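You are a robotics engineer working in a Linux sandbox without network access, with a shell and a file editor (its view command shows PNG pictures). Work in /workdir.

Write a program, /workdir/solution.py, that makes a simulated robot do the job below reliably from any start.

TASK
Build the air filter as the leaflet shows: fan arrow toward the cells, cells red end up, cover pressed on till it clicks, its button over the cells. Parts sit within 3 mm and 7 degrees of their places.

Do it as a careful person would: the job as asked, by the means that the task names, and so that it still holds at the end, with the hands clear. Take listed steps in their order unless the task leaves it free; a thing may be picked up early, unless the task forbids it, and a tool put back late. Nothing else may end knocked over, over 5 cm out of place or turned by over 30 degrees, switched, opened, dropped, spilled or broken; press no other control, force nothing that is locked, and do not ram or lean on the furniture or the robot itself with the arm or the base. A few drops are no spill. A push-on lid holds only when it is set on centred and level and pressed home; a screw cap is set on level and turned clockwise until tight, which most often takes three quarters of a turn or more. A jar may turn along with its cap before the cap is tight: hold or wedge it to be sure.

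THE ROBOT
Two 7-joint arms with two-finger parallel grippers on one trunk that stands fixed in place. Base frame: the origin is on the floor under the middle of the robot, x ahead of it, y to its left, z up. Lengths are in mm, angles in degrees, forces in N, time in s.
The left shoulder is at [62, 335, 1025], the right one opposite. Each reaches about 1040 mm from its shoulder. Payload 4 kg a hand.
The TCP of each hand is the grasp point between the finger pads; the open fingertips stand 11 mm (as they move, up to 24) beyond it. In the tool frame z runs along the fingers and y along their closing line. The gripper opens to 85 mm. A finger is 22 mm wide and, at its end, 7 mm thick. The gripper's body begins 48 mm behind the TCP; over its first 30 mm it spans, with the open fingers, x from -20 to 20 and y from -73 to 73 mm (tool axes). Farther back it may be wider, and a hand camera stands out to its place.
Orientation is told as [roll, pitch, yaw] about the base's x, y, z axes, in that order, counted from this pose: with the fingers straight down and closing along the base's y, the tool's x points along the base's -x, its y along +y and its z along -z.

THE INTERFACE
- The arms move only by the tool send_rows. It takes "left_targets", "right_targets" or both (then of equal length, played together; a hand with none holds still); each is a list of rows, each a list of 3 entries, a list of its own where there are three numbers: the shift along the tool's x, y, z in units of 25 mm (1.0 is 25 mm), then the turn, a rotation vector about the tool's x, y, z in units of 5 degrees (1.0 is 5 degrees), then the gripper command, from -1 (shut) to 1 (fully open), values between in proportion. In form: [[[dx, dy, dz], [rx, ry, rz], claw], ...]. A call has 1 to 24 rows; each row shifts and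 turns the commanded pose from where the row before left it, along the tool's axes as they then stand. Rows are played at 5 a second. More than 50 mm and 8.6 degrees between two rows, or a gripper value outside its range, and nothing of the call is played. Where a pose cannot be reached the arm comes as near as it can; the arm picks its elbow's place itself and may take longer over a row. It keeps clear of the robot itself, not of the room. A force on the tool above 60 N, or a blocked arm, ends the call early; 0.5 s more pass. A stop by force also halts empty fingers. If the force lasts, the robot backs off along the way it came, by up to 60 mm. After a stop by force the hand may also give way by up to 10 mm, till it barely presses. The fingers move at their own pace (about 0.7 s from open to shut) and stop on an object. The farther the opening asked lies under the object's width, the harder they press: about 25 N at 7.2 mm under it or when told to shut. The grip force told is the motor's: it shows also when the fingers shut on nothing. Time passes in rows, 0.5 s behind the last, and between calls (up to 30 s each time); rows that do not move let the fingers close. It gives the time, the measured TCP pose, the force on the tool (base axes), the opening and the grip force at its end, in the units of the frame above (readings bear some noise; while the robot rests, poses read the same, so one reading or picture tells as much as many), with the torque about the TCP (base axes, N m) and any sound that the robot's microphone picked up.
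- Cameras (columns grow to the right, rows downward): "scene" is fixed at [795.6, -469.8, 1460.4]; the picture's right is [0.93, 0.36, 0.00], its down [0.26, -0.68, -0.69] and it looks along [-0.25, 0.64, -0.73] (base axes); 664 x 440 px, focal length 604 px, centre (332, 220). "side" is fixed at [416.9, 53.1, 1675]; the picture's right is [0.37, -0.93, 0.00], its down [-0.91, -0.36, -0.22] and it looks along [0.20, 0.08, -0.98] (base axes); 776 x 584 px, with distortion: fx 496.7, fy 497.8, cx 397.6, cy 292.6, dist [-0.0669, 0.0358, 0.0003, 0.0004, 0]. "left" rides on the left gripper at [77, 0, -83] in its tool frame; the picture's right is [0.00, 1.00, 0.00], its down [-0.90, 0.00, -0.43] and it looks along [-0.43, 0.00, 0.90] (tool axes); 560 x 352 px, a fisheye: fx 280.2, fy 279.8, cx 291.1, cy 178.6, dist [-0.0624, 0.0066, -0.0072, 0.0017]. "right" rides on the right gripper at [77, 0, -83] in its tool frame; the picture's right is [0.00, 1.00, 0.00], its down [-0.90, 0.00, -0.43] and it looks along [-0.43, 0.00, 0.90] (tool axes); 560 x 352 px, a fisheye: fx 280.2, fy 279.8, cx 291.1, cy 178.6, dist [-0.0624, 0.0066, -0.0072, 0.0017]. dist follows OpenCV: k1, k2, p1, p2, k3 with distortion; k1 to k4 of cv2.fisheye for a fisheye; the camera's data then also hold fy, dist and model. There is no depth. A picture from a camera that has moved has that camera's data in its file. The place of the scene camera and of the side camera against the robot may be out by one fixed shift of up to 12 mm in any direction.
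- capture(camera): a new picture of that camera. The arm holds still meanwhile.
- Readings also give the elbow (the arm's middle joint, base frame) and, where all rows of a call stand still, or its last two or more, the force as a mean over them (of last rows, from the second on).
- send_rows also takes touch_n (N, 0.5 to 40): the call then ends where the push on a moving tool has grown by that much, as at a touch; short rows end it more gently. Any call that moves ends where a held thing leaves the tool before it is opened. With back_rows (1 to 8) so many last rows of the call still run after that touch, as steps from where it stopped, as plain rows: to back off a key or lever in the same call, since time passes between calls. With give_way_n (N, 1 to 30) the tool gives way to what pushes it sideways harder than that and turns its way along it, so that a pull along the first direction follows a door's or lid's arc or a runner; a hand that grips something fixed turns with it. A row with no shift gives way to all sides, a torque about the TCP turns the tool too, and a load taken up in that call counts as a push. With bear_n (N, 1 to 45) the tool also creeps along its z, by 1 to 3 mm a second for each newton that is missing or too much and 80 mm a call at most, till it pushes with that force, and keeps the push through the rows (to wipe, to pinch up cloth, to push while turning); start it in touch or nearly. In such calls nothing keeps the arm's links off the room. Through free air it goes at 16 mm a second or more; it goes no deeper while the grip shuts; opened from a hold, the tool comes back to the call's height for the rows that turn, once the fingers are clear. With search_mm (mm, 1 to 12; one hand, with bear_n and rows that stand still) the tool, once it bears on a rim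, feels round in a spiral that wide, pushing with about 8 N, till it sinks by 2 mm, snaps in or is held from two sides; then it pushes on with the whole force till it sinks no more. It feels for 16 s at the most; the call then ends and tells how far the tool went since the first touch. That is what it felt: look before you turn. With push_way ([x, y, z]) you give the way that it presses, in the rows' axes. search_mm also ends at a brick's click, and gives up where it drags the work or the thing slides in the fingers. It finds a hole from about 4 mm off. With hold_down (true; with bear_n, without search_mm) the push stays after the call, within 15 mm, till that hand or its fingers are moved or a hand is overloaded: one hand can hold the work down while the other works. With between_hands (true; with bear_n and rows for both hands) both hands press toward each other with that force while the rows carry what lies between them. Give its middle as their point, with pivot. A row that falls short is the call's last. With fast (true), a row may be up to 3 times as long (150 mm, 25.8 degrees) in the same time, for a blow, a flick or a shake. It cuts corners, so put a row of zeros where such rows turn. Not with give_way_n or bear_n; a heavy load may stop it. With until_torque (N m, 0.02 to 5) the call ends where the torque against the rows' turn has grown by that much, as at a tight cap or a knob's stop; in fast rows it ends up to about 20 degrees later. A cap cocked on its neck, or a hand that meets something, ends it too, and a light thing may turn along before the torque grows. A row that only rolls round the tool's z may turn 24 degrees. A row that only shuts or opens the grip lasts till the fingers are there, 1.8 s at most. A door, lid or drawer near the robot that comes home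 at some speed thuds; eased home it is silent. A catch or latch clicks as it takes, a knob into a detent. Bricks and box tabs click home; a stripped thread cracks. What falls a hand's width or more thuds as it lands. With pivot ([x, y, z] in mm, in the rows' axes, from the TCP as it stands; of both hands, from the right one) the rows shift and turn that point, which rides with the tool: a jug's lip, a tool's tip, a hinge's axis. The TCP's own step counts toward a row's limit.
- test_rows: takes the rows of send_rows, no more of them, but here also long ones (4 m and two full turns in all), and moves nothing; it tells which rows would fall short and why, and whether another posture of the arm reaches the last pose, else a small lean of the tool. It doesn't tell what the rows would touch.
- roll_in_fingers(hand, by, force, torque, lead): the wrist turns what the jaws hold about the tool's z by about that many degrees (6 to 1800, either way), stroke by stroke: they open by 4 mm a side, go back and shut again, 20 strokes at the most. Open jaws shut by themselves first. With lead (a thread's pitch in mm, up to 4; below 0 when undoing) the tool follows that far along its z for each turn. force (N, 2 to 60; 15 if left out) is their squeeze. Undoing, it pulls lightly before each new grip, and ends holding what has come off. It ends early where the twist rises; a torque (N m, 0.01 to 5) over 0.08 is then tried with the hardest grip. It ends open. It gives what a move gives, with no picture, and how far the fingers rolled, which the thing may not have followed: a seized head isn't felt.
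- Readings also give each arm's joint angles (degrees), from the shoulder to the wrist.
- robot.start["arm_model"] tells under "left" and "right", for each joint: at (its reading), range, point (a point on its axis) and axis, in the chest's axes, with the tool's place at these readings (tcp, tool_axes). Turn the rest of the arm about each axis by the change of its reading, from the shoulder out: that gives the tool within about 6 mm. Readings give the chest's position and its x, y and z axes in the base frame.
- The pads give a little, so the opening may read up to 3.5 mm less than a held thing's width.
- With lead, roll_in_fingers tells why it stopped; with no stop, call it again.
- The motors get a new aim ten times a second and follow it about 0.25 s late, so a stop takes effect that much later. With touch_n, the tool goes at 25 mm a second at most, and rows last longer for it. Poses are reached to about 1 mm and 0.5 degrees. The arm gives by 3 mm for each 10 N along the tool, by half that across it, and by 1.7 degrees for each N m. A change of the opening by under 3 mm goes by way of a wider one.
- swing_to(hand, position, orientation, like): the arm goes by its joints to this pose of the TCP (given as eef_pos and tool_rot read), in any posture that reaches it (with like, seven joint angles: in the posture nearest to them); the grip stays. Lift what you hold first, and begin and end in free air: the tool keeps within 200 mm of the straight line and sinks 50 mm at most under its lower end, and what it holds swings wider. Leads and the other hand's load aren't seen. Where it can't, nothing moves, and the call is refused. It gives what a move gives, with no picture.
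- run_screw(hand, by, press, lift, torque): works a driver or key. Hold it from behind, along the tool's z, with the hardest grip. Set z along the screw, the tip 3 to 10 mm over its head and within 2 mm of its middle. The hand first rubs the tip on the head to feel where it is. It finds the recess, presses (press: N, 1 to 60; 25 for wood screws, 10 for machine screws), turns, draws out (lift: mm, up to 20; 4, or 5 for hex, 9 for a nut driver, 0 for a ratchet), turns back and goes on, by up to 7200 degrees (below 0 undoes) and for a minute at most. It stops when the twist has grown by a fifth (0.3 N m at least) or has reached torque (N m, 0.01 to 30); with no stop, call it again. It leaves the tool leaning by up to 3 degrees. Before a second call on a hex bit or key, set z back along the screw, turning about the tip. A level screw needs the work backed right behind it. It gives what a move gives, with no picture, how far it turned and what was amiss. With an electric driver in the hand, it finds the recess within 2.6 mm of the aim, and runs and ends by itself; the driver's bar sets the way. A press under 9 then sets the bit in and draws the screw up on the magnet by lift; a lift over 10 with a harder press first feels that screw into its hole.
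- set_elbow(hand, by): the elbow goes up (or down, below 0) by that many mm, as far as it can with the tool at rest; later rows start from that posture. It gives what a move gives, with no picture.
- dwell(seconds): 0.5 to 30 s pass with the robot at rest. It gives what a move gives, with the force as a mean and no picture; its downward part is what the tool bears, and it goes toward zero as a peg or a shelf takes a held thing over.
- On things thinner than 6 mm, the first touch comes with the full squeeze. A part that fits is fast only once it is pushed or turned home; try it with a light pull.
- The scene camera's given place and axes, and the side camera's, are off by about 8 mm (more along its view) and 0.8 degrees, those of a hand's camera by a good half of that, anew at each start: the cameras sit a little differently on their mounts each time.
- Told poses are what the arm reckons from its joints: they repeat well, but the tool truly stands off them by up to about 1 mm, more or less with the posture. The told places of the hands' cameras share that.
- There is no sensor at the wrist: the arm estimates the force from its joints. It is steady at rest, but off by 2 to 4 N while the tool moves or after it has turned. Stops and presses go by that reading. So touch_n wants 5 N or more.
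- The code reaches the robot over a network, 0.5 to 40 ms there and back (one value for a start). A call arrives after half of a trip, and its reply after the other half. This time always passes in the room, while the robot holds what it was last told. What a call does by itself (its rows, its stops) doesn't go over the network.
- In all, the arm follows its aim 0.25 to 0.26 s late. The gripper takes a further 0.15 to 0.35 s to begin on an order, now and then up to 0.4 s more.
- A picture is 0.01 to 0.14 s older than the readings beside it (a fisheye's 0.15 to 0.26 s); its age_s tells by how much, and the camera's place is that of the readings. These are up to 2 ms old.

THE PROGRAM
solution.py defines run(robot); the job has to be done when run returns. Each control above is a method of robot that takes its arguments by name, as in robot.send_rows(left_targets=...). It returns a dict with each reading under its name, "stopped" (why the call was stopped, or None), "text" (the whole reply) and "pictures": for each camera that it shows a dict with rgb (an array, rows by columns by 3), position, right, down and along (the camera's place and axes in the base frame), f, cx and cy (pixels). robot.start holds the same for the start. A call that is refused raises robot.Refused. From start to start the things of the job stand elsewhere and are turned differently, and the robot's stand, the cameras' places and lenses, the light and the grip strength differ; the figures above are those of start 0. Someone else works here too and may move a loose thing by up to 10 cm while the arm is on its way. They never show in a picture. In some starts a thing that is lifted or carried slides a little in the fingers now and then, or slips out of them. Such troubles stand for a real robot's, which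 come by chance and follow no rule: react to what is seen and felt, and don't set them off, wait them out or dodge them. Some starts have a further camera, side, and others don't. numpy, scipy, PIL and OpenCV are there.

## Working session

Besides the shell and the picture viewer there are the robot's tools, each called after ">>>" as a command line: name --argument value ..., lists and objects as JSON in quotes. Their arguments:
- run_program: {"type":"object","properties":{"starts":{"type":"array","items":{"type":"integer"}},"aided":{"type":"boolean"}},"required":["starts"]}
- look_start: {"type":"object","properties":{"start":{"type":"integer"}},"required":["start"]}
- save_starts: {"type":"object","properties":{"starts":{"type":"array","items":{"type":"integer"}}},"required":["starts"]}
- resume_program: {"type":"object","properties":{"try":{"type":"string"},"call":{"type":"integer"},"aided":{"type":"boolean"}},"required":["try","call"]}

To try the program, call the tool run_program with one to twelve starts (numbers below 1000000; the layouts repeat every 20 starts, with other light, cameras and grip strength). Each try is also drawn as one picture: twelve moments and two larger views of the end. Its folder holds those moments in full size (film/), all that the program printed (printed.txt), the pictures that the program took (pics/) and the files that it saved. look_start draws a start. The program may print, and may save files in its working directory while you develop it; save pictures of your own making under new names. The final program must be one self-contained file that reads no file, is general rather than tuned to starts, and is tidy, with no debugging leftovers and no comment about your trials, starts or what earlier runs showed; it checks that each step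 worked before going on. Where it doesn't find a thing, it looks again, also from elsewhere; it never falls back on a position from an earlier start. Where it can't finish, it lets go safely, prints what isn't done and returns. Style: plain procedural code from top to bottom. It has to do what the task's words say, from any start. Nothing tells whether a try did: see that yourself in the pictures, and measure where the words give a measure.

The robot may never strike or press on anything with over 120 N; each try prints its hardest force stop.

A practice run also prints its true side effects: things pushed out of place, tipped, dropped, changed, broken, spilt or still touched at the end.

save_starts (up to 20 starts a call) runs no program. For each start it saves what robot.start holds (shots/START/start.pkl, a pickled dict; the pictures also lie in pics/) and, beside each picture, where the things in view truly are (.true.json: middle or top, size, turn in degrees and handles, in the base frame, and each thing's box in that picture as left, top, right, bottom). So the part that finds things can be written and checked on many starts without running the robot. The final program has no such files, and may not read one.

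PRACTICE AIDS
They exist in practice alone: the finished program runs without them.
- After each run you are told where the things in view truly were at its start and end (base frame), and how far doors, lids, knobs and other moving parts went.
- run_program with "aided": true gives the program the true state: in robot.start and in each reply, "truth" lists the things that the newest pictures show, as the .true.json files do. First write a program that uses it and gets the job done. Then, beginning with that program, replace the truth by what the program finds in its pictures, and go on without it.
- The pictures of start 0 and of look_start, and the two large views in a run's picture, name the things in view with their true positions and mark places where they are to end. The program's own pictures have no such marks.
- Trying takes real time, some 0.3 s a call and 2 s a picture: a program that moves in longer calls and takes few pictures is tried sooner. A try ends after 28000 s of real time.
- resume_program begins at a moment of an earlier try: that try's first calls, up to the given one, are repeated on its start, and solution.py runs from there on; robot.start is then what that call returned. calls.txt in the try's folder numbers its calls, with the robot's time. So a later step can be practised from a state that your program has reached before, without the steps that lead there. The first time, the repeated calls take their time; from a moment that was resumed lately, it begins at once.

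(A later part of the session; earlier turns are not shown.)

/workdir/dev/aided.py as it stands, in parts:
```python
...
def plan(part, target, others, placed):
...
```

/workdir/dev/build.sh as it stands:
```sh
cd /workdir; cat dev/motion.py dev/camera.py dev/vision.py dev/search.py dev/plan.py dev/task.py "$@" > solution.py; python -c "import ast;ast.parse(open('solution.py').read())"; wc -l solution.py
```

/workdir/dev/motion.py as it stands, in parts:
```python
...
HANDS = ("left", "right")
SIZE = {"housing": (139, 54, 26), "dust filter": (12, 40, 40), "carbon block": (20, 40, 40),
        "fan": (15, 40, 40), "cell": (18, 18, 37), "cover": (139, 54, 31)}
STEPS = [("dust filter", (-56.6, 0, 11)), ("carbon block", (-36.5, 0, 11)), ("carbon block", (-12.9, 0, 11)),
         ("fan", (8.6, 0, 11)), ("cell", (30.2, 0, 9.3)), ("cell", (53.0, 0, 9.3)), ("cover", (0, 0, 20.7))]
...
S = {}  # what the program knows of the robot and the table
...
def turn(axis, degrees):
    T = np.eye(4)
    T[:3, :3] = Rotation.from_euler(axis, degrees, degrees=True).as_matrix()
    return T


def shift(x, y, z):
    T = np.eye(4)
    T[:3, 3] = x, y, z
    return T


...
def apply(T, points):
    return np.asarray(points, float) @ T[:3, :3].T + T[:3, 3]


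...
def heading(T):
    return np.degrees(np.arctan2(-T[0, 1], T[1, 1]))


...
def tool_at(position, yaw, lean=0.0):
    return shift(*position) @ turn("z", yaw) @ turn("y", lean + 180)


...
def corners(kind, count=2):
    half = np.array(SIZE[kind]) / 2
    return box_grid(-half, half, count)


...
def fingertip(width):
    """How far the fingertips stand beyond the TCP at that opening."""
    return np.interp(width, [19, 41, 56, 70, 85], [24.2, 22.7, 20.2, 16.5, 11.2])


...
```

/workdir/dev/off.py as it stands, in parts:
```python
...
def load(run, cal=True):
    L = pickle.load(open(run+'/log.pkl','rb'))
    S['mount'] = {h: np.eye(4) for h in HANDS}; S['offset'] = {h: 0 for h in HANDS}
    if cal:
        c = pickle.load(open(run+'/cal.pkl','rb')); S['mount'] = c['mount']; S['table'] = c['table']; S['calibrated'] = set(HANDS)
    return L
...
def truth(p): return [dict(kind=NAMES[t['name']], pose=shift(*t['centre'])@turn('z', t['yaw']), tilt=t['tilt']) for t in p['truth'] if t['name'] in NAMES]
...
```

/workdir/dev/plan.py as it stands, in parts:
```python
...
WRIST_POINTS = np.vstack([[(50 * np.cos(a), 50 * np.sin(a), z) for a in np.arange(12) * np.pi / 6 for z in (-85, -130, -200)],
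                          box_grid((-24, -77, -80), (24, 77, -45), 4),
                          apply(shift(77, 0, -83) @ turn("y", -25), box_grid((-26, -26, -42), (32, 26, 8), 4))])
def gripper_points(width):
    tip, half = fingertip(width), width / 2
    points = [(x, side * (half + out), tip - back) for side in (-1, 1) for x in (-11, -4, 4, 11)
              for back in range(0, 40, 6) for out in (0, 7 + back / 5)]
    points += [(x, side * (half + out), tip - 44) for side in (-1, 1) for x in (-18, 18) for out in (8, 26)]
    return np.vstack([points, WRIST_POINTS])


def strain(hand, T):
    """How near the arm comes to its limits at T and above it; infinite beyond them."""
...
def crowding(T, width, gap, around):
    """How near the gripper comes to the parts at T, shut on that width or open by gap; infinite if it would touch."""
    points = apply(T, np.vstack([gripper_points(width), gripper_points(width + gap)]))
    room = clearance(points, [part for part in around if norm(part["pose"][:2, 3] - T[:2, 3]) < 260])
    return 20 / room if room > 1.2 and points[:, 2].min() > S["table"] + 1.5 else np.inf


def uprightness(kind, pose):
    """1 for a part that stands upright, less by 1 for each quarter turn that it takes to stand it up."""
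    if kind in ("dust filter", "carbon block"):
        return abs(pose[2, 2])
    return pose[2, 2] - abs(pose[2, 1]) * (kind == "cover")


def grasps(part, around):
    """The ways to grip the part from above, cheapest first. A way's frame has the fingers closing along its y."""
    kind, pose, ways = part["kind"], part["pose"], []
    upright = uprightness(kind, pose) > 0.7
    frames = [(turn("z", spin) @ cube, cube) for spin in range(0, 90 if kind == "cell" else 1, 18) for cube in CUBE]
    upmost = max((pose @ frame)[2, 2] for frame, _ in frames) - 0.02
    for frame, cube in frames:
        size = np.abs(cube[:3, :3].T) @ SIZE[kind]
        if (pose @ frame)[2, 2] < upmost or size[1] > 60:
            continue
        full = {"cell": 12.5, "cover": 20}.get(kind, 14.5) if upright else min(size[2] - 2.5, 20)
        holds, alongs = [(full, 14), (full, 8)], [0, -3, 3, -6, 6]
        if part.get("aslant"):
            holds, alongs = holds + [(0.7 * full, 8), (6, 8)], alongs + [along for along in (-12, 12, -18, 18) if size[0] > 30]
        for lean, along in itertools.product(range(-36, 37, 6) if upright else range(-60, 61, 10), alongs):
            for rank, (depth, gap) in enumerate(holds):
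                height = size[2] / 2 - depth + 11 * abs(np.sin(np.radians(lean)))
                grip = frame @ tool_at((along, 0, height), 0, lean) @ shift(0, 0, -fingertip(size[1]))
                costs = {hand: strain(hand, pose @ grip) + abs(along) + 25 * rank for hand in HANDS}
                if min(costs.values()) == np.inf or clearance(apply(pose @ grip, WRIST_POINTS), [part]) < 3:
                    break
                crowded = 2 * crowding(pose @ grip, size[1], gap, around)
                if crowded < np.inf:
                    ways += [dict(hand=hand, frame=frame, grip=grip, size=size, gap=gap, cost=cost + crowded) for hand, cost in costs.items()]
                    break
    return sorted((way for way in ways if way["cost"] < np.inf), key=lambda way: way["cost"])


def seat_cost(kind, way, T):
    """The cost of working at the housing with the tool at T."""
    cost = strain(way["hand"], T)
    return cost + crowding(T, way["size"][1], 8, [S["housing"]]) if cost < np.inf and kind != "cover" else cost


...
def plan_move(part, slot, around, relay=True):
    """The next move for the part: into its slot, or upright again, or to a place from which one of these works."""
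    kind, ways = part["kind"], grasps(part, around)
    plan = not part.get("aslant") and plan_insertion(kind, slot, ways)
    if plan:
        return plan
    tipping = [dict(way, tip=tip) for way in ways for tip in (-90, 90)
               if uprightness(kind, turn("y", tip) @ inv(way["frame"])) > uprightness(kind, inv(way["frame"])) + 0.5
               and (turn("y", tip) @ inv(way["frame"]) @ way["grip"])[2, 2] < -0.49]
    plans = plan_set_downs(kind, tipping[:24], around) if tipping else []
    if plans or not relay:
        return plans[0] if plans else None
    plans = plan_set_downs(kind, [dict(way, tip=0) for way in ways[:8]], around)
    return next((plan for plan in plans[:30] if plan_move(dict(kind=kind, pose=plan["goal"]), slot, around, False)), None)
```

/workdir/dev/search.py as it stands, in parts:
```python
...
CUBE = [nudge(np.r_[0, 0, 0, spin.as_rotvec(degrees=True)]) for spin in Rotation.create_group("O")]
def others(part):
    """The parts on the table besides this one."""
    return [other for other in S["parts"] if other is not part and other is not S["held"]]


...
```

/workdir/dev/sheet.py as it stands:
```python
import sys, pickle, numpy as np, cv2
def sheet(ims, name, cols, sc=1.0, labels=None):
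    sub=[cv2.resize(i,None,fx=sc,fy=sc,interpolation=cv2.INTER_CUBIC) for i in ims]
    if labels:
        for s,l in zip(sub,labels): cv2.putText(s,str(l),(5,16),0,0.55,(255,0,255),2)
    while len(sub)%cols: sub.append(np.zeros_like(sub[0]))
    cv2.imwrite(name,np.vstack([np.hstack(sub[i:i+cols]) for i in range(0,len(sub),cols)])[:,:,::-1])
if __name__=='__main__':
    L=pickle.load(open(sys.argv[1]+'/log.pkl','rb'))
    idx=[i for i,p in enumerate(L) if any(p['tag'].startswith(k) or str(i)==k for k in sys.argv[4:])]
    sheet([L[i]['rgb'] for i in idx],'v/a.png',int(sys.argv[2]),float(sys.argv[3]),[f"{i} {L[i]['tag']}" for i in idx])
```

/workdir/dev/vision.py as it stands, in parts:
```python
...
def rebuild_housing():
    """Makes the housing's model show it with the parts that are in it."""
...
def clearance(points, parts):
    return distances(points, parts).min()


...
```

>>> run_program --starts '[52,53,54,55,56,57,58,59,40,43,44,47]' --aided true

```text
start 52: the program ran to its end; ended at 438 s after 206 calls; force stops 0; side effects: none; picture: runs/015_start52/film.png
truly, at the start (base frame, mm): filter housing middle [556.0, 63.0, 743.0], turned -63.0 degrees; dust filter middle [507.0, 242.0, 750.0], turned -177.0 degrees; carbon block middle [701.0, 20.0, 750.0], turned -76.0 degrees; carbon block middle [657.0, -97.0, 750.0], turned 115.0 degrees; filter fan middle [724.0, 128.0, 750.0], turned 37.0 degrees; battery cell middle [486.0, -1.0, 748.0], turned 147.0 degrees; battery cell middle [794.0, -157.0, 748.0], turned 145.0 degrees; filter cover middle [667.0, 255.0, 745.0], turned -16.0 degrees; yellow cloth middle [846.0, -246.0, 747.0], its own corners [[797.0, -245.0, 731.0], [872.0, -301.0, 731.0], [927.0, -258.0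, 731.0], [819.0, -123.0, 731.0]], 27% lying open
truly, at the end (base frame, mm): filter housing middle [557.0, 61.0, 743.0], turned -63.0 degrees; dust filter middle [532.0, 111.0, 754.0], turned 117.0 degrees; carbon block middle [551.0, 72.0, 754.0], turned 117.0 degrees; carbon block middle [541.0, 93.0, 754.0], turned 117.0 degrees; filter fan middle [561.0, 53.0, 754.0], turned -64.0 degrees; battery cell middle [570.0, 33.0, 752.0], turned 53.0 degrees; battery cell middle [580.0, 13.0, 752.0], turned 61.0 degrees; filter cover middle [557.0, 61.0, 764.0], turned -64.0 degrees
The air filter is built.

start 53: the program ran to its end; ended at 474 s after 247 calls; force stops 0; side effects: none; picture: runs/015_start53/film.png
truly, at the start (base frame, mm): filter housing middle [702.0, -25.0, 743.0], turned -129.0 degrees; dust filter middle [545.0, 84.0, 750.0], turned -86.0 degrees; carbon block middle [723.0, 318.0, 750.0], turned -16.0 degrees; carbon block middle [529.0, 151.0, 750.0], turned -116.0 degrees; filter fan middle [737.0, -114.0, 750.0], turned 165.0 degrees; battery cell middle [636.0, 99.0, 748.0], turned -18.0 degrees; battery cell middle [790.0, 50.0, 748.0], turned -2.0 degrees; filter cover middle [733.0, 191.0, 745.0], turned 119.0 degrees
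truly, at the end (base frame, mm): filter housing middle [703.0, -26.0, 743.0], turned -129.0 degrees; dust filter middle [738.0, 18.0, 754.0], turned -130.0 degrees; carbon block middle [711.0, -16.0, 754.0], turned -129.0 degrees; carbon block middle [725.0, 3.0, 754.0], turned -129.0 degrees; filter fan middle [697.0, -32.0, 754.0], turned -129.0 degrees; battery cell middle [684.0, -49.0, 752.0], turned 1.0 degrees; battery cell middle [669.0, -67.0, 752.0], turned 18.0 degrees; filter cover middle [703.0, -26.0, 764.0], turned -129.0 degrees
181 plan carbon block ('left', ('tip', 0), 2, 0)
219 plan carbon block ('left', ('tip', 0), 2, 0)
391 plan cover ('left', ('tip', 0), 1, 0)
The air filter is built.

start 54: the program ran to its end; ended at 442 s after 224 calls; force stops 0; side effects: none; picture: runs/015_start54/film.png
truly, at the start (base frame, mm): filter housing middle [700.0, 86.0, 743.0], turned -132.0 degrees; dust filter middle [515.0, 20.0, 750.0], turned 127.0 degrees; carbon block middle [608.0, 94.0, 750.0], turned 76.0 degrees; carbon block middle [589.0, 28.0, 750.0], turned 151.0 degrees; filter fan middle [740.0, -62.0, 750.0], turned 98.0 degrees; battery cell middle [580.0, 161.0, 748.0], turned 149.0 degrees; battery cell middle [664.0, -113.0, 748.0], turned -47.0 degrees; filter cover middle [565.0, 272.0, 745.0], turned -146.0 degrees; air filter leaflet middle [851.0, 328.0, 863.0], turned -45.0 degrees; yellow cloth middle [846.0, -246.0, 747.0], its own corners [[797.0, -245.0, 731.0], [872.0, -301.0, 731.0], [927.0, -258.0, 731.0], [819.0, -123.0, 731.0]], 27% lying open
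truly, at the end (base frame, mm): filter housing middle [697.0, 83.0, 743.0], turned -133.0 degrees; dust filter middle [736.0, 123.0, 754.0], turned -133.0 degrees; carbon block middle [706.0, 91.0, 754.0], turned -133.0 degrees; carbon block middle [722.0, 109.0, 754.0], turned -133.0 degrees; filter fan middle [691.0, 76.0, 754.0], turned -133.0 degrees; battery cell middle [676.0, 60.0, 752.0], turned -108.0 degrees; battery cell middle [661.0, 44.0, 752.0], turned 93.0 degrees; filter cover middle [697.0, 83.0, 764.0], turned -133.0 degrees
376 LOST [ -47. -225.]
376 pick cover False 62.4 0.1
392 RELOCATE cover True 0.81 [585.13 175.11 745.37] [0. 0. 1.]  err [ 0.1 -0.9  0.4] tilt 0
The air filter is built.

start 55: the program ran to its end; ended at 505 s after 268 calls; force stops 0; side effects: none; picture: runs/015_start55/film.png
truly, at the start (base frame, mm): filter housing middle [704.0, 163.0, 743.0], turned -7.0 degrees; dust filter middle [707.0, -3.0, 750.0], turned 114.0 degrees; carbon block middle [615.0, -42.0, 750.0], turned -67.0 degrees; carbon block middle [548.0, 195.0, 750.0], turned -158.0 degrees; filter fan middle [752.0, -89.0, 750.0], turned 165.0 degrees; battery cell middle [698.0, 69.0, 748.0], turned -7.0 degrees; battery cell middle [721.0, -153.0, 748.0], turned 110.0 degrees; filter cover middle [864.0, 33.0, 745.0], turned 171.0 degrees; yellow cloth middle [625.0, -372.0, 747.0], its own corners [[591.0, -337.0, 731.0], [604.0, -429.0, 731.0], [673.0, -438.0, 731.0], [693.0, -266.0, 731.0]], 27% lying open; green tray middle [840.0, -315.0, 742.0], turned -90.0 degrees
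truly, at the end (base frame, mm): filter housing middle [703.0, 163.0, 743.0], turned -7.0 degrees; dust filter middle [648.0, 170.0, 754.0], turned 173.0 degrees; carbon block middle [667.0, 167.0, 754.0], turned -7.0 degrees; carbon block middle [691.0, 165.0, 754.0], turned 174.0 degrees; filter fan middle [712.0, 162.0, 754.0], turned -7.0 degrees; battery cell middle [733.0, 159.0, 752.0], turned -94.0 degrees; battery cell middle [755.0, 156.0, 752.0], turned 133.0 degrees; filter cover middle [703.0, 163.0, 764.0], turned -7.0 degrees; yellow cloth middle [625.0, -372.0, 747.0], its own corners [[591.0, -337.0, 731.0], [604.0, -429.0, 731.0], [673.0, -438.0, 731.0], [693.0, -266.0, 731.0]], 27% lying open
234 plan fan ('right', ('tip', 0), 10, 6)
302 LOST [12. -1.]
316 RELOCATE fan True 0.62 [632.15  41.21 750.15] [0. 0. 1.]  err [ 0.1 -0.8  0.2] tilt 0
421 plan cover ('left', ('tip', 0), 62, 30)
The air filter is built.

start 56: the program ran to its end; ended at 391 s after 196 calls; force stops 0; side effects: none; picture: runs/015_start56/film.png
truly, at the start (base frame, mm): filter housing middle [673.0, -80.0, 743.0], turned -171.0 degrees; dust filter middle [359.0, 150.0, 750.0], turned 36.0 degrees; carbon block middle [556.0, 61.0, 750.0], turned -30.0 degrees; carbon block middle [695.0, 117.0, 750.0], turned 148.0 degrees; filter fan middle [554.0, -48.0, 750.0], turned 73.0 degrees; battery cell middle [402.0, 104.0, 748.0], turned -146.0 degrees; battery cell middle [576.0, -133.0, 748.0], turned -66.0 degrees; filter cover middle [520.0, 145.0, 745.0], turned -144.0 degrees; air filter leaflet middle [816.0, 287.0, 863.0], turned -48.0 degrees
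truly, at the end (base frame, mm): filter housing middle [673.0, -80.0, 743.0], turned -171.0 degrees; dust filter middle [729.0, -71.0, 754.0], turned 9.0 degrees; carbon block middle [709.0, -74.0, 754.0], turned -171.0 degrees; carbon block middle [685.0, -78.0, 754.0], turned -171.0 degrees; filter fan middle [665.0, -81.0, 754.0], turned -171.0 degrees; battery cell middle [643.0, -85.0, 752.0], turned -169.0 degrees; battery cell middle [621.0, -89.0, 752.0], turned -72.0 degrees; filter cover middle [673.0, -80.0, 764.0], turned -171.0 degrees
The air filter is built.

start 57: the program ran to its end; ended at 433 s after 206 calls; force stops 0; side effects: none; picture: runs/015_start57/film.png
truly, at the start (base frame, mm): filter housing middle [569.0, -80.0, 743.0], turned 80.0 degrees; dust filter middle [379.0, 105.0, 750.0], turned -174.0 degrees; carbon block middle [424.0, 158.0, 750.0], turned 37.0 degrees; carbon block middle [425.0, -14.0, 750.0], turned -68.0 degrees; filter fan middle [709.0, -60.0, 750.0], turned 95.0 degrees; battery cell middle [780.0, 55.0, 748.0], turned 101.0 degrees; battery cell middle [638.0, -211.0, 748.0], turned -137.0 degrees; filter cover middle [646.0, 75.0, 745.0], turned -58.0 degrees; air filter leaflet middle [788.0, 262.0, 863.0], turned -43.0 degrees; yellow cloth middle [811.0, -281.0, 747.0], its own corners [[762.0, -280.0, 731.0], [836.0, -336.0, 731.0], [891.0, -294.0, 731.0], [784.0, -158.0, 731.0]], 27% lying open
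truly, at the end (base frame, mm): filter housing middle [570.0, -81.0, 743.0], turned 80.0 degrees; dust filter middle [561.0, -137.0, 754.0], turned 80.0 degrees; carbon block middle [568.0, -94.0, 754.0], turned -100.0 degrees; carbon block middle [564.0, -117.0, 754.0], turned 80.0 degrees; filter fan middle [572.0, -73.0, 754.0], turned 80.0 degrees; battery cell middle [579.0, -29.0, 752.0], turned -146.0 degrees; battery cell middle [576.0, -51.0, 752.0], turned 143.0 degrees; filter cover middle [570.0, -81.0, 764.0], turned 80.0 degrees
The air filter is built.

start 58: the program ran to its end; ended at 425 s after 207 calls; force stops 0; side effects: none; picture: runs/015_start58/film.png
truly, at the start (base frame, mm): filter housing middle [526.0, 36.0, 743.0], turned -128.0 degrees; dust filter middle [355.0, 121.0, 750.0], turned -77.0 degrees; carbon block middle [538.0, -135.0, 750.0], turned 67.0 degrees; carbon block middle [470.0, 195.0, 750.0], turned -92.0 degrees; filter fan middle [705.0, -126.0, 750.0], turned 52.0 degrees; battery cell middle [597.0, -7.0, 748.0], turned -60.0 degrees; battery cell middle [681.0, -28.0, 748.0], turned -164.0 degrees; filter cover middle [668.0, 163.0, 745.0], turned -73.0 degrees; air filter leaflet middle [834.0, 298.0, 863.0], turned -45.0 degrees; yellow cloth middle [811.0, -281.0, 747.0], its own corners [[762.0, -280.0, 731.0], [836.0, -336.0, 731.0], [891.0, -294.0, 731.0], [784.0, -158.0, 731.0]], 27% lying open
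truly, at the end (base frame, mm): filter housing middle [526.0, 34.0, 743.0], turned -128.0 degrees; dust filter middle [561.0, 78.0, 754.0], turned 52.0 degrees; carbon block middle [534.0, 43.0, 754.0], turned 52.0 degrees; carbon block middle [548.0, 62.0, 754.0], turned -128.0 degrees; filter fan middle [520.0, 27.0, 754.0], turned -128.0 degrees; battery cell middle [507.0, 10.0, 752.0], turned 31.0 degrees; battery cell middle [493.0, -8.0, 752.0], turned -55.0 degrees; filter cover middle [526.0, 34.0, 764.0], turned -128.0 degrees
The air filter is built.

start 59: the program ran to its end; ended at 463 s after 233 calls; force stops 0; side effects: none; picture: runs/015_start59/film.png
truly, at the start (base frame, mm): filter housing middle [549.0, 18.0, 743.0], turned -174.0 degrees; dust filter middle [490.0, 109.0, 750.0], turned 111.0 degrees; carbon block middle [686.0, 244.0, 750.0], turned -22.0 degrees; carbon block middle [443.0, 146.0, 750.0], turned -65.0 degrees; filter fan middle [705.0, -61.0, 750.0], turned 156.0 degrees; battery cell middle [679.0, 50.0, 748.0], turned 139.0 degrees; battery cell middle [729.0, -203.0, 748.0], turned 127.0 degrees; filter cover middle [587.0, 194.0, 745.0], turned -17.0 degrees; air filter leaflet middle [838.0, 324.0, 863.0], turned -48.0 degrees; yellow cloth middle [846.0, -246.0, 747.0], its own corners [[797.0, -245.0, 731.0], [872.0, -301.0, 731.0], [927.0, -258.0, 731.0], [819.0, -123.0, 731.0]], 27% lying open
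truly, at the end (base frame, mm): filter housing middle [552.0, 18.0, 743.0], turned -174.0 degrees; dust filter middle [608.0, 24.0, 754.0], turned -174.0 degrees; carbon block middle [564.0, 19.0, 754.0], turned 6.0 degrees; carbon block middle [588.0, 22.0, 754.0], turned 6.0 degrees; filter fan middle [543.0, 17.0, 754.0], turned -174.0 degrees; battery cell middle [499.0, 12.0, 752.0], turned 139.0 degrees; battery cell middle [521.0, 14.0, 752.0], turned -164.0 degrees; filter cover middle [552.0, 18.0, 764.0], turned -174.0 degrees
153 LOST [-57. -80.]
168 RELOCATE dust filter True 0.65 [488.49 111.7  750.06] [0. 0. 1.]  err [-0.5  0.7  0.1] tilt 0
The air filter is built.

start 40: the program ran to its end; ended at 595 s after 287 calls; force stops 0; side effects: none; picture: runs/015_start40/film.png
truly, at the start (base frame, mm): filter housing middle [629.0, -50.0, 743.0], turned 87.0 degrees; dust filter middle [495.0, 34.0, 750.0], turned -68.0 degrees; carbon block middle [471.0, 149.0, 750.0], turned 122.0 degrees; carbon block middle [740.0, 211.0, 750.0], turned 177.0 degrees; filter fan middle [670.0, 233.0, 750.0], turned 97.0 degrees; battery cell middle [609.0, 80.0, 748.0], turned 91.0 degrees; battery cell middle [750.0, -74.0, 748.0], turned -125.0 degrees; filter cover middle [781.0, 93.0, 745.0], turned -133.0 degrees; air filter leaflet middle [854.0, 303.0, 863.0], turned -45.0 degrees
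truly, at the end (base frame, mm): filter housing middle [631.0, -50.0, 743.0], turned 87.0 degrees; dust filter middle [628.0, -106.0, 754.0], turned -93.0 degrees; carbon block middle [629.0, -86.0, 754.0], turned -93.0 degrees; carbon block middle [630.0, -62.0, 754.0], turned 87.0 degrees; filter fan middle [631.0, -41.0, 754.0], turned 87.0 degrees; battery cell middle [633.0, -19.0, 752.0], turned 96.0 degrees; battery cell middle [634.0, 3.0, 752.0], turned -67.0 degrees; filter cover middle [631.0, -50.0, 764.0], turned 87.0 degrees
153 LOST [ 40. 122.]
168 RELOCATE dust filter True 0.8 [477.63   4.31 737.  ] [-1.  0.  0.]  err [ 0.6 -0.7  1. ] tilt 90
168 plan dust filter ('left', ('tip', 90), 139, 30)
199 LOST [ 42. 147.]
223 RELOCATE dust filter True 0.8 [546.24 -66.79 737.  ] [-1.  0.  0.]  err [ 0.2 -0.8  1. ] tilt 90
223 plan dust filter ('right', ('tip', 90), 128, 40)
523 pick cover False 68.1 0.1
540 RELOCATE cover True 0.88 [745.82 147.93 746.5 ] [0. 0. 1.]  err [-0.2  0.9  1.5] tilt 0
The air filter is built.

start 43: the program ran to its end; ended at 468 s after 251 calls; force stops 0; side effects: none; picture: runs/015_start43/film.png
truly, at the start (base frame, mm): filter housing middle [656.0, 140.0, 743.0], turned 26.0 degrees; dust filter middle [622.0, 244.0, 750.0], turned 169.0 degrees; carbon block middle [494.0, 26.0, 750.0], turned -94.0 degrees; carbon block middle [644.0, -22.0, 750.0], turned 17.0 degrees; filter fan middle [681.0, 36.0, 750.0], turned -167.0 degrees; battery cell middle [518.0, 81.0, 748.0], turned -179.0 degrees; battery cell middle [647.0, -178.0, 748.0], turned 44.0 degrees; filter cover middle [437.0, 121.0, 745.0], turned -135.0 degrees
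truly, at the end (base frame, mm): filter housing middle [655.0, 137.0, 743.0], turned 26.0 degrees; dust filter middle [605.0, 113.0, 754.0], turned -155.0 degrees; carbon block middle [623.0, 121.0, 754.0], turned -154.0 degrees; carbon block middle [644.0, 132.0, 754.0], turned 25.0 degrees; filter fan middle [664.0, 141.0, 754.0], turned 26.0 degrees; battery cell middle [682.0, 149.0, 752.0], turned -92.0 degrees; battery cell middle [704.0, 160.0, 752.0], turned -125.0 degrees; filter cover middle [655.0, 137.0, 764.0], turned 26.0 degrees
312 LOST [-146. -276.]
312 pick cell False 25.5 0.1
336 RELOCATE cell True 0.72 [ 625.75 -197.99  739.43] [-1.  0. -0.]  err [-0.2  1.   0.4] tilt 90
336 plan cell ('right', ('tip', 90), 127, 40)
The air filter is built.

start 44: the program ran to its end; ended at 467 s after 229 calls; force stops 0; side effects: none; picture: runs/015_start44/film.png
truly, at the start (base frame, mm): filter housing middle [613.0, 65.0, 743.0], turned 34.0 degrees; dust filter middle [363.0, 55.0, 750.0], turned 43.0 degrees; carbon block middle [540.0, -85.0, 750.0], turned -10.0 degrees; carbon block middle [453.0, -46.0, 750.0], turned -52.0 degrees; filter fan middle [642.0, 208.0, 750.0], turned 65.0 degrees; battery cell middle [616.0, -170.0, 748.0], turned 20.0 degrees; battery cell middle [747.0, -183.0, 748.0], turned -138.0 degrees; filter cover middle [466.0, 173.0, 745.0], turned 55.0 degrees; air filter leaflet middle [789.0, 271.0, 863.0], turned -46.0 degrees
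truly, at the end (base frame, mm): filter housing middle [617.0, 64.0, 743.0], turned 35.0 degrees; dust filter middle [571.0, 32.0, 754.0], turned -145.0 degrees; carbon block middle [588.0, 43.0, 754.0], turned -145.0 degrees; carbon block middle [607.0, 57.0, 754.0], turned -145.0 degrees; filter fan middle [624.0, 69.0, 754.0], turned 35.0 degrees; battery cell middle [660.0, 96.0, 752.0], turned 99.0 degrees; battery cell middle [641.0, 82.0, 752.0], turned -99.0 degrees; filter cover middle [617.0, 64.0, 764.0], turned 35.0 degrees
The air filter is built.

start 47: the program ran to its end; ended at 419 s after 206 calls; force stops 0; side effects: none; picture: runs/015_start47/film.png
truly, at the start (base frame, mm): filter housing middle [541.0, -80.0, 743.0], turned -118.0 degrees; dust filter middle [520.0, 144.0, 750.0], turned -130.0 degrees; carbon block middle [619.0, 152.0, 750.0], turned -147.0 degrees; carbon block middle [674.0, -165.0, 750.0], turned 95.0 degrees; filter fan middle [656.0, 96.0, 750.0], turned -15.0 degrees; battery cell middle [612.0, -132.0, 748.0], turned 104.0 degrees; battery cell middle [725.0, -314.0, 748.0], turned 66.0 degrees; filter cover middle [722.0, -8.0, 745.0], turned 177.0 degrees
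truly, at the end (base frame, mm): filter housing middle [542.0, -81.0, 743.0], turned -117.0 degrees; dust filter middle [568.0, -30.0, 754.0], turned -116.0 degrees; carbon block middle [548.0, -69.0, 754.0], turned 63.0 degrees; carbon block middle [559.0, -48.0, 754.0], turned 63.0 degrees; filter fan middle [539.0, -88.0, 754.0], turned -116.0 degrees; battery cell middle [519.0, -128.0, 752.0], turned -164.0 degrees; battery cell middle [529.0, -108.0, 752.0], turned 178.0 degrees; filter cover middle [542.0, -81.0, 764.0], turned -117.0 degrees
The air filter is built.
```

```bash
cd /workdir; for r in runs/015_*; do echo -n "${r:9} "; grep -E "^[0-9]+ (lower|press)" $r/notes.txt | awk '{ if ($2=="lower") { if ($3=="dust"||$3=="carbon") printf "%s%.0f ", substr($3,1,2), $5; else printf "%s%.0f ", substr($3,1,2), $4 } else printf "[P%s %s] ", $3, substr($4,1,1)} END {print ""}'; done; grep -h " sits " runs/015_*/notes.txt | sed 's/dust filter/dust/; s/carbon block/carbon/' | awk '{k=$3; q=$5; if (!(k in m) || q<m[k]) m[k]=q} END {for (k in m) print k, m[k]}'; grep -h " sits " runs/015_*/notes.txt | python -c "
import sys,re,numpy as np
d={}
for l in sys.stdin:
    k=l.split()[2]; v=np.array(re.search(r'\[([^\]]*)\]',l).group(1).split(),float); d.setdefault(k,[]).append(np.linalg.norm(v))
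print({k:(round(np.median(v),1),round(max(v),1)) for k,v in d.items()})"; grep -h SLID runs/015_*/notes.txt | cut -c1-100 | head -20
```

```text
start40 du-3 du21 [P8 F] ca-1 ca-0 fa1 ce1 ce0 co1 [P25 T] 
start43 du-0 ca-0 ca3 fa-0 ce0 ce-1 ce0 co1 [P25 T] 
start44 du16 [P8 F] ca-0 ca20 [P8 F] fa-0 ce17 [P8 F] ce0 co0 [P25 T] 
start47 du0 ca0 ca-0 fa0 ce-2 ce16 [P8 F] co-0 [P25 T] 
start52 du0 ca20 [P8 F] ca16 [P8 F] fa-0 ce-0 ce-0 co-0 [P25 T] 
start53 du20 [P8 F] ca0 ca-0 ca-0 fa0 ce0 ce0 co0 co-0 [P25 T] 
start54 du-0 ca0 ca-0 fa0 ce0 ce-0 co-0 [P25 T] 
start55 du0 ca0 ca0 fa0 fa0 ce0 ce0 co1 co0 [P25 T] 
start56 du-0 ca-0 ca-0 fa-1 ce0 ce0 co-0 [P25 T] 
start57 du20 [P8 F] ca3 ca5 fa0 ce1 ce-0 co-0 [P25 T] 
start58 du-0 ca20 [P8 F] ca16 [P8 F] fa16 [P8 F] ce0 ce0 co-0 [P25 T] 
start59 du19 [P8 F] ca15 [P8 F] ca16 [P8 F] fa-0 ce2 ce-0 co-0 [P25 T] 
fan 0.52
cell 0.2
carbon 0.48
dust 0.5
cover 0.77
{'dust': (np.float64(1.0), np.float64(1.6)), 'carbon': (np.float64(0.5), np.float64(1.3)), 'fan': (np.float64(0.6), np.float64(0.9)), 'cell': (np.float64(0.5), np.float64(1.1)), 'cover': (np.float64(0.5), np.float64(1.2))}
298 SLID dust filter [ 0.74 -0.68  2.91] -0.0 err [ 0.5 -0.2  1.4] tilt 0
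306 SLID dust filter [0.1  0.36 1.52] 0.0 err [-0.5  0.4  0.5] tilt 0
340 SLID carbon block [ 0.77 -0.31  5.77] -0.0 err [0.  0.2 0.1] tilt 0
426 SLID fan [0.45 0.13 1.67] 0.0 err [-0.   1.8  2.1] tilt 0
568 SLID cover [-1.    1.1   3.47] 0.0 err [0.2 1.1 1.6] tilt 0
244 SLID fan [-0.37  0.15  8.19] -0.0 err [-0.7  0.9 -0.4] tilt 0
442 SLID cover [-0.09  1.71  4.32] -0.0 err [ 0.3 -0.6  0.8] tilt 0
340 SLID cell [-0.39  0.09  2.09] -0.0 err [ 0.1 -1.   0.3] tilt 3
305 SLID cell [0.29 0.56 1.58] -0.0 err [-0.3 -0.1 -0.6] tilt 1
269 SLID fan [ 0.69 -0.35  3.26] 0.0 err [-0.   0.4 -0. ] tilt 0
377 SLID cover [0.28 0.28 7.19] -0.0 err [-0.   0.4  1. ] tilt 0
268 SLID carbon block [-0.21  0.01  6.48] 0.0 err [ 0.4  0.  -1.5] tilt 1
333 SLID cell [-0.03 -0.52  2.41] -0.0 err [ 1.  -0.4 -0.1] tilt 0
185 SLID dust filter [-0.19  0.38  1.64] -0.0 err [-0.8  0.2 -1. ] tilt 0
402 SLID cell [ 0.14 -0.34  1.82] 0.0 err [-0.3  1.2 -0.4] tilt 1
```

View /workdir/runs/015_start54/film.png

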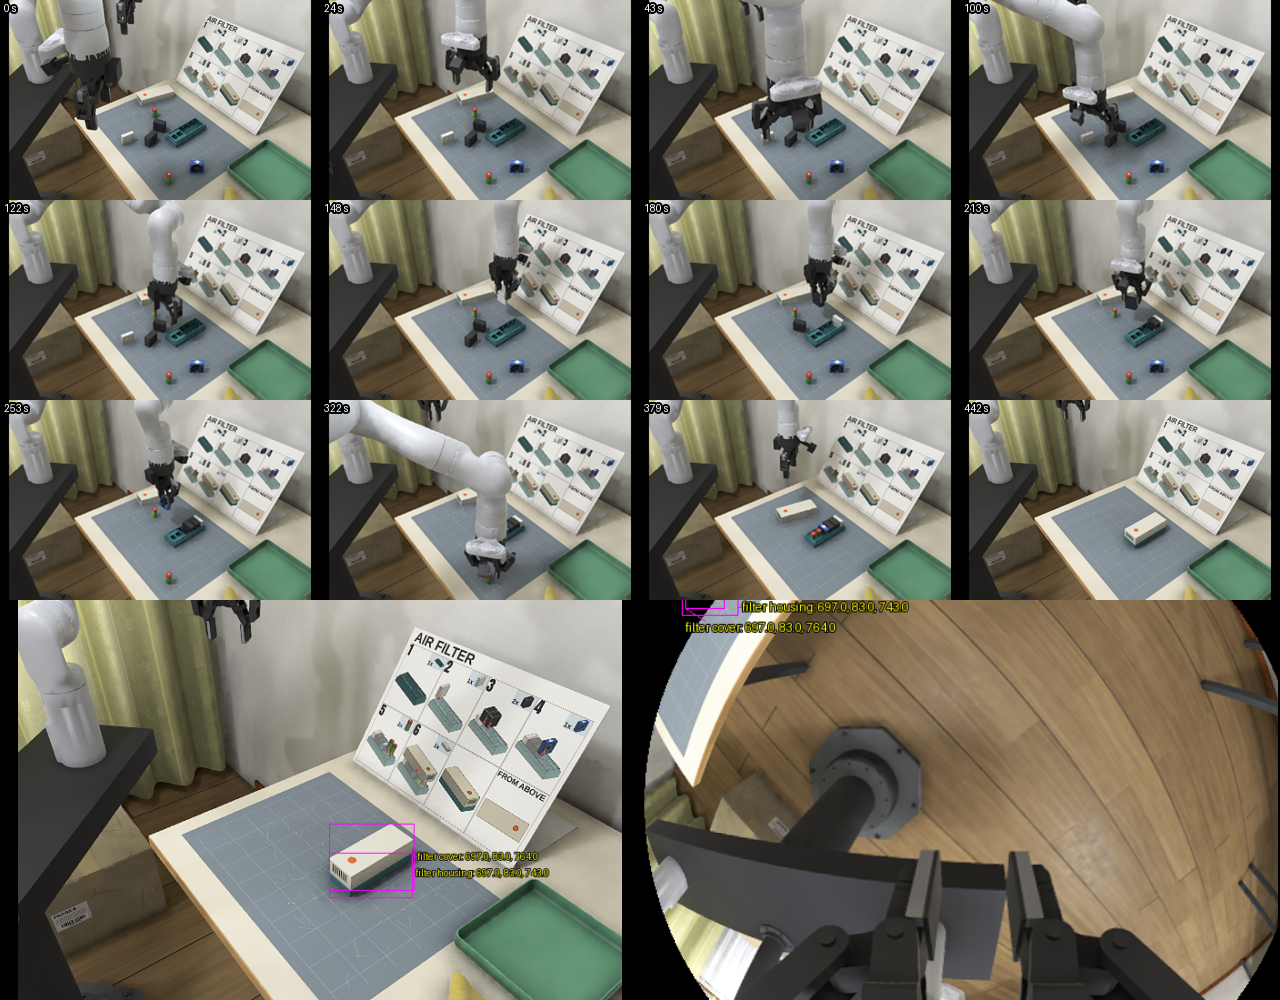

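```bash
cd /workdir; cat dev/t11.py; cat dev/layouts.py | head -30; python - <<'E'
import json,glob
seen=0
for f in sorted(glob.glob('shots/*/pics/*scene*.true.json'))[:40]:
    d=json.load(open(f)); d=d if isinstance(d,list) else d.get('things',d)
    for t in d:
        if 'leaflet' in t['name'] and seen<2: print(f,t); seen+=1
E
grep -h "sits cell" runs/01[345]*/notes.txt | awk '{print $5}' | sort -n | head -8 | tr '\n' ' '
```

```text
exec(open('dev/off.py').read())
import json
for n in range(int(sys.argv[1]),20,2):
    T={}
    for f in glob.glob(f'shots/{n}/pics/*.true.json'):
        j=json.load(open(f)); j=j if isinstance(j,list) else j.get('things',j)
        for t in j: T[(t['name'],tuple(t.get('centre',[0])))]=t
    S['shoulder']={'left':np.array([60,335,1025.]),'right':np.array([60,-335,1025.])}; S['table']=730; S['placed']=[]; rebuild_housing()
    S['parts']=truth(dict(truth=list(T.values()))); S['housing']=[p for p in S['parts'] if p['kind']=='housing'][0]
    S['bench']=cv2.convexHull(np.float32([p['pose'][:2,3] for p in S['parts']]))
    leaf=[t for t in T.values() if 'leaf' in t['name']]
    def leafroom(Tt,w):
        if not leaf: return 999
        P=apply(inv(shift(*leaf[0]['centre'])@turn('z',leaf[0]['yaw'])),apply(Tt,gripper_points(w)))
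        d=(-97+(P[:,2]+133)*0.55-P[:,1])*0.875; ok=(abs(P[:,0])<215)&(P[:,2]<140)
        return d[ok].min() if ok.any() else 999
    out=[]; t0=time.time(); lr=999
    for kind,slot in STEPS:
        for k in range(4):
            c=[(plan_move(p,slot,others(p)),p) for p in S['parts'] if p['kind']==kind]
            c=[x for x in c if x[0]]
            if not c: out.append(kind[:4]+(' NONE' if any(p['kind']==kind for p in S['parts']) else ' -')); break
            pl,p=min(c,key=lambda x:x[0]['cost']+1000*('goal' in x[0]))
            B=(pl['goal'] if 'goal' in pl else S['housing']['pose']@pl['seat'])@pl['grip']
            lr=min(lr,leafroom(p['pose']@pl['grip'],50),leafroom(B,50))
            out.append(f"{kind[:4]}{'*RELAY' if 'goal' in pl else ''} {pl['hand'][0]}{slant(B):.0f}:{pl['cost']:.0f}")
            if 'goal' in pl: p['pose']=pl['goal']
            else: S['parts']=others(p); break
        S['placed'].append((kind,slot)); rebuild_housing()
    print(n,' | '.join(out),'leaf %.0f'%lr,'%.0fs'%(time.time()-t0))
import pickle, json, numpy as np, glob
import cv2
ims=[]
for n in range(20):
    T={}
    for f in glob.glob(f'shots/{n}/pics/*.true.json'):
        j=json.load(open(f)); j=j if isinstance(j,list) else j.get('things',j)
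        for t in j: T[(t['name'],tuple(t.get('centre',[0])))]=t
    st=pickle.load(open(f'shots/{n}/start.pkl','rb'))
    im=np.full((300,330,3),255,np.uint8)
    P=lambda x,y:(int(165-y*0.3),int(330-(x-100)*0.3))
    for t in T.values():
        if 'size' not in t or 'yaw' not in t: continue
        c=t['centre']; s=t['size']; a=np.radians(t['yaw'])
        R=np.array([[np.cos(a),-np.sin(a)],[np.sin(a),np.cos(a)]])
        pts=np.array([P(*(c[:2]+R@np.array([i*s[0]/2,j*s[1]/2]))) for i,j in((1,1),(1,-1),(-1,-1),(-1,1))])
        col={'filter housing':(128,128,0),'filter cover':(0,140,255),'air filter leaflet':(0,0,255)}.get(t['name'],(0,0,0) if any(k in t['name'] for k in('filter','carbon','cell')) else (180,180,180))
        cv2.polylines(im,[pts],True,col,1)
        if 'leaf' in t['name']: print(n,c,t['yaw'], st['left_eef_pos'], st['right_eef_pos'])
    for s in(1,-1):
        cv2.circle(im,P(60,335*s),int(722*0.3),(0,200,0),1)
        cv2.circle(im,P(*st['left_eef_pos' if s>0 else 'right_eef_pos'][:2]),3,(255,0,0),-1)
    cv2.circle(im,P(600,0),2,(255,0,255),-1)
    cv2.putText(im,str(n),(5,15),0,0.5,(0,0,0)); cv2.rectangle(im,(0,0),(329,299),(0,0,0)); ims.append(im)
cv2.imwrite('v/a.png',np.vstack([np.hstack(ims[i:i+5]) for i in range(0,20,5)]))
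shots/0/pics/000_scene.true.json {'name': 'air filter leaflet', 'centre': [854.0, 303.0, 863.0], 'size': [420.0, 193.0, 265.0], 'yaw': -45.0, 'tilt': 0, 'foot_top_z': [730.0, 995.0], 'box': [412, 4, 664, 339]}
shots/1/pics/000_scene.true.json {'name': 'air filter leaflet', 'centre': [820.0, 282.0, 863.0], 'size': [420.0, 193.0, 265.0], 'yaw': -36.0, 'tilt': 0, 'foot_top_z': [730.0, 995.0], 'box': [391, 94, 598, 330]}
0.2 0.21 0.22 0.24 0.24 0.25 0.25 0.27 
```

```bash
cd /workdir; cat > dev/t43.py <<'E'
exec(open('dev/off.py').read())
import json, multiprocessing
LAY=[]
for n in range(20):
    T={}
    for f in glob.glob(f'shots/{n}/pics/*.true.json'):
        j=json.load(open(f)); j=j if isinstance(j,list) else j.get('things',j)
        for t in j: T[(t['name'],tuple(t.get('centre',[0])))]=t
    LAY.append((truth(dict(truth=list(T.values()))),[t for t in T.values() if 'leaf' in t['name']]))
rebuild_housing.__globals__['S'].update(placed=[],held=None,table=730)
gap=lambda p,rest:clearance(apply(p['pose'],corners(p['kind'],5)),rest)
def leafroom(leaf,P):
    if not leaf: return 999
    P=apply(inv(shift(*leaf[0]['centre'])@turn('z',leaf[0]['yaw'])),P)
    d=(-97+(P[:,2]+133)*0.55-P[:,1])*0.875; ok=(abs(P[:,0])<215)&(P[:,2]<140)
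    return d[ok].min() if ok.any() else 999
print('min gaps',sorted(round(min(gap(p,[q for q in L if q is not p]) for p in L)) for L,_ in LAY))
print('leaf gaps',sorted(round(min(leafroom(lf,apply(p['pose'],corners(p['kind']))) for p in L)) for L,lf in LAY))
def one(n):
    rng=np.random.default_rng(n); base,leaf=LAY[n%20]; parts=[]; S['placed']=[]; rebuild_housing()
    if n<20: parts=[dict(p) for p in base]
    else:
      for kind in ['housing','cover','dust filter','carbon block','carbon block','fan','cell','cell']:
        while True:
            c=[p for p in LAY[rng.integers(20)][0] if p['kind']==kind]
            if not c: continue
            p=dict(kind=kind,pose=shift(*c[rng.integers(len(c))]['pose'][:3,3]+np.r_[rng.normal(0,20,2),0])@turn('z',rng.uniform(-180,180)))
            if gap(p,parts)>22 and leafroom(leaf,apply(p['pose'],corners(kind)))>30: parts.append(p); break
    S['shoulder']={'left':np.array([60,335,1025.]),'right':np.array([60,-335,1025.])}
    S['parts']=parts; S['housing']=[p for p in S['parts'] if p['kind']=='housing'][0]
    S['bench']=cv2.convexHull(np.float32([p['pose'][:2,3] for p in S['parts']]))
    out=[]; lr=999; relays=0
    for kind,slot in STEPS:
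        for k in range(4):
            c=[(plan_move(p,slot,others(p)),p) for p in S['parts'] if p['kind']==kind]
            c=[x for x in c if x[0]]
            if not c:
                for p in S['parts']:
                    if p['kind']==kind: out.append('%s NONE at %s yaw %.0f ways %d housing %s yaw %.0f'%(kind,p['pose'][:2,3].round(),heading(p['pose']),len(grasps(p,others(p))),S['housing']['pose'][:2,3].round(),heading(S['housing']['pose']))); S['parts']=others(p); break
                break
            pl,p=min(c,key=lambda x:x[0]['cost']+1000*('goal' in x[0]))
            B=(pl['goal'] if 'goal' in pl else S['housing']['pose']@pl['seat'])@pl['grip']
            lr=min([lr]+[leafroom(leaf,apply(T,gripper_points(50))) for T in (p['pose']@pl['grip'],B)])
            if 'goal' in pl: p['pose']=pl['goal']; relays+=1
            else: S['parts']=others(p); break
        S['placed'].append((kind,slot)); rebuild_housing()
    return n,out,lr,relays
cv2.setNumThreads(1)
with multiprocessing.Pool(2) as pool:
    R=[]
    for n,out,lr,relays in pool.imap(one,range(int(sys.argv[1]),int(sys.argv[2]))):
        R.append((lr,relays))
        if out or lr<5: print(n,out,'leaf %.0f'%lr,flush=True)
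    R=np.array(R); print(len(R),'leaf min of real',np.sort(R[:20,0]).round()[:6],'relays mean',R[:,1].mean())
E
export OMP_NUM_THREADS=1 OPENBLAS_NUM_THREADS=1; time timeout 570 python dev/t43.py 0 140
```

```text
min gaps [15, 16, 20, 21, 22, 23, 24, 25, 27, 29, 30, 31, 32, 32, 32, 35, 37, 44, 44, 53]
leaf gaps [24, 36, 41, 49, 52, 53, 55, 57, 62, 65, 74, 76, 79, 109, 999, 999, 999, 999, 999, 999]
77 ['cover NONE at [877.  30.] yaw 108 ways 0 housing [514. 236.] yaw -60'] leaf 999
108 [] leaf -0
124 ['cover NONE at [880.  45.] yaw -116 ways 0 housing [ 557. -102.] yaw 89'] leaf 999
140 leaf min of real [21. 37. 47. 49. 51. 69.] relays mean 0.1357142857142857
real	5m20.768s
user	10m32.968s
sys	0m0.118s
```

```bash
cd /workdir; cat > dev/t44.py <<'E'
exec(open('dev/off.py').read())
S.update(placed=[],held=None,table=730); S['shoulder']={'left':np.array([60,335,1025.]),'right':np.array([60,-335,1025.])}
import inspect
src=open('dev/plan.py').read()
for name,new in (('now',src),('lean54',src.replace('range(-36, 37, 6)','range(-54, 55, 6)')),('lean54+along',src.replace('range(-36, 37, 6)','range(-54, 55, 6)').replace('[0, -3, 3, -6, 6]','[0, -3, 3, -6, 6,-20,20,-40,40]'))):
    exec(new)
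    for kind in ('cover','carbon block','cell'):
        print(name,kind,[sum(bool(grasps(dict(kind=kind,pose=shift(x,10,730+SIZE[kind][2]/2)@turn('z',yaw)),[])) for yaw in range(0,180,15)) for x in (800,820,840,860,880,900,920)])
E
python dev/t44.py; python - <<'E'
import json,glob,numpy as np
R=[]
for n in range(20):
    T={}
    for f in glob.glob(f'/workdir/shots/{n}/pics/*.true.json'):
        j=json.load(open(f)); j=j if isinstance(j,list) else j.get('things',j)
        for t in j:
            if any(k in t['name'] for k in ('dust','carbon','fan','cell','cover','housing')): T[(t['name'],tuple(t['centre']))]=t
    R+=[(round(min(np.hypot(c[0]-60,c[1]-s*335) for s in(1,-1))),k,c[:2]) for k,c in T]
print(sorted(R)[-8:])
E
```

```text
now cover [11, 10, 9, 9, 7, 5, 1]
now carbon block [12, 12, 12, 12, 12, 11, 3]
now cell [12, 12, 12, 12, 12, 12, 12]
lean54 cover [11, 11, 11, 9, 9, 9, 7]
lean54 carbon block [12, 12, 12, 12, 12, 12, 12]
lean54 cell [12, 12, 12, 12, 12, 12, 12]
lean54+along cover [11, 11, 11, 9, 9, 9, 9]
lean54+along carbon block [12, 12, 12, 12, 12, 12, 12]
lean54+along cell [12, 12, 12, 12, 12, 12, 12]
[(740, 'filter fan', (749.0, -66.0)), (744, 'carbon block', (746.0, -47.0)), (755, 'battery cell', (794.0, -157.0)), (757, 'battery cell', (765.0, -59.0)), (761, 'filter cover', (781.0, 93.0)), (773, 'battery cell', (780.0, 55.0)), (784, 'battery cell', (790.0, 50.0)), (859, 'filter cover', (864.0, 33.0))]
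```

```bash
cd /workdir; python - <<'E'
s=open('/workdir/dev/plan.py').read()
a=s.index('def grasps('); b=s.index('def seat_cost(')
s=s[:a]+'''def top_frames(part):
    """Frames in the part with z upmost and y across a width that the fingers span, each with the part's size along it."""
    spins = range(0, 90, 18) if part["kind"] == "cell" else [0]
    frames = [(turn("z", spin) @ cube, np.abs(cube[:3, :3].T) @ SIZE[part["kind"]]) for spin in spins for cube in CUBE]
    upmost = max((part["pose"] @ frame)[2, 2] for frame, _ in frames)
    return [(frame, size) for frame, size in frames if (part["pose"] @ frame)[2, 2] > upmost - 0.02 and size[1] < 60]


def grasps(part, around, stretched=False):
    """The ways to grip the part from above, cheapest first. Stretched ones lean farther, and sideways too."""
    kind, pose, ways = part["kind"], part["pose"], []
    upright = uprightness(kind, pose) > 0.7
    leans = range(-36, 37, 6) if upright and not stretched else range(-60, 61, 10)
    for frame, size in top_frames(part):
        full = {"cell": 12.5, "cover": 20}.get(kind, 14.5) if upright else min(size[2] - 2.5, 20)
        holds, alongs = [(full, 14), (full, 8)], [0, -3, 3, -6, 6]
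        if part.get("aslant"):
            holds += [(0.7 * full, 8), (6, 8)]
            alongs += [-12, 12, -18, 18] if size[0] > 30 else []
        for lean, roll, along in itertools.product(leans, (0, -14, 14) if stretched else [0], alongs):
            for rank, (depth, gap) in enumerate(holds):
                height = size[2] / 2 - depth + 11 * abs(np.sin(np.radians(lean))) + abs(roll) / 4
                grip = frame @ turn("x", roll) @ tool_at((along, 0, height), 0, lean) @ shift(0, 0, -fingertip(size[1]))
                costs = {hand: strain(hand, pose @ grip) + abs(along) + abs(roll) + 25 * rank for hand in HANDS}
                if min(costs.values()) == np.inf or clearance(apply(pose @ grip, WRIST_POINTS), [part]) < 3:
                    break
                crowded = 2 * crowding(pose @ grip, size[1], gap, around)
                if crowded < np.inf:
                    ways += [dict(hand=hand, frame=frame, grip=grip, size=size, gap=gap, cost=cost + crowded)
                             for hand, cost in costs.items() if cost < np.inf]
                    break
    return sorted(ways, key=lambda way: way["cost"])


'''+s[b:]
s=s.replace('''    if plan:
        return plan
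    tipping''','''    if plan:
        return plan
    ways = ways or grasps(part, around, stretched=True)
    tipping''')
open('/workdir/dev/plan.py','w').write(s)
E
cat > dev/t44.py <<'E'
exec(open('dev/off.py').read())
S.update(placed=[],held=None,table=730); S['shoulder']={'left':np.array([60,335,1025.]),'right':np.array([60,-335,1025.])}
for kind in ('cover','carbon block','cell'):
    for st in (False,True): print(kind,st,[sum(bool(grasps(dict(kind=kind,pose=shift(x,10,730+SIZE[kind][2]/2)@turn('z',yaw)),[],st)) for yaw in range(0,180,15)) for x in (760,800,820,840,860,880,900,920)])
E
python dev/t44.py; python dev/t43.py 77 78 | tail -2;  python dev/t43.py 124 125 | tail -2
cat > dev/stretch.py <<'E'


# ================= DEV ONLY: force a sideways grip on the cover
_grasps = grasps
def grasps(part, around, stretched=False):
    ways = _grasps(part, around, stretched)
    if part['kind'] == 'cover' and 'quality' in part and 'came from' not in part:
        return [w for w in ways if abs(w['grip'][2, 1]) > 0.1]
    return ways
E
sh dev/build.sh dev/debug.py dev/stretch.py
```

```text
cover False [12, 11, 10, 9, 9, 7, 5, 1]
cover True [12, 12, 12, 11, 11, 11, 9, 9]
carbon block False [12, 12, 12, 12, 12, 12, 11, 3]
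carbon block True [12, 12, 12, 12, 12, 12, 12, 12]
cell False [12, 12, 12, 12, 12, 12, 12, 12]
cell True [12, 12, 12, 12, 12, 12, 12, 12]
leaf gaps [24, 36, 41, 49, 52, 53, 55, 57, 62, 65, 74, 76, 79, 109, 999, 999, 999, 999, 999, 999]
1 leaf min of real [999] relays mean 1.0
leaf gaps [24, 36, 41, 49, 52, 53, 55, 57, 62, 65, 74, 76, 79, 109, 999, 999, 999, 999, 999, 999]
1 leaf min of real [999] relays mean 1.0
1331 solution.py
```

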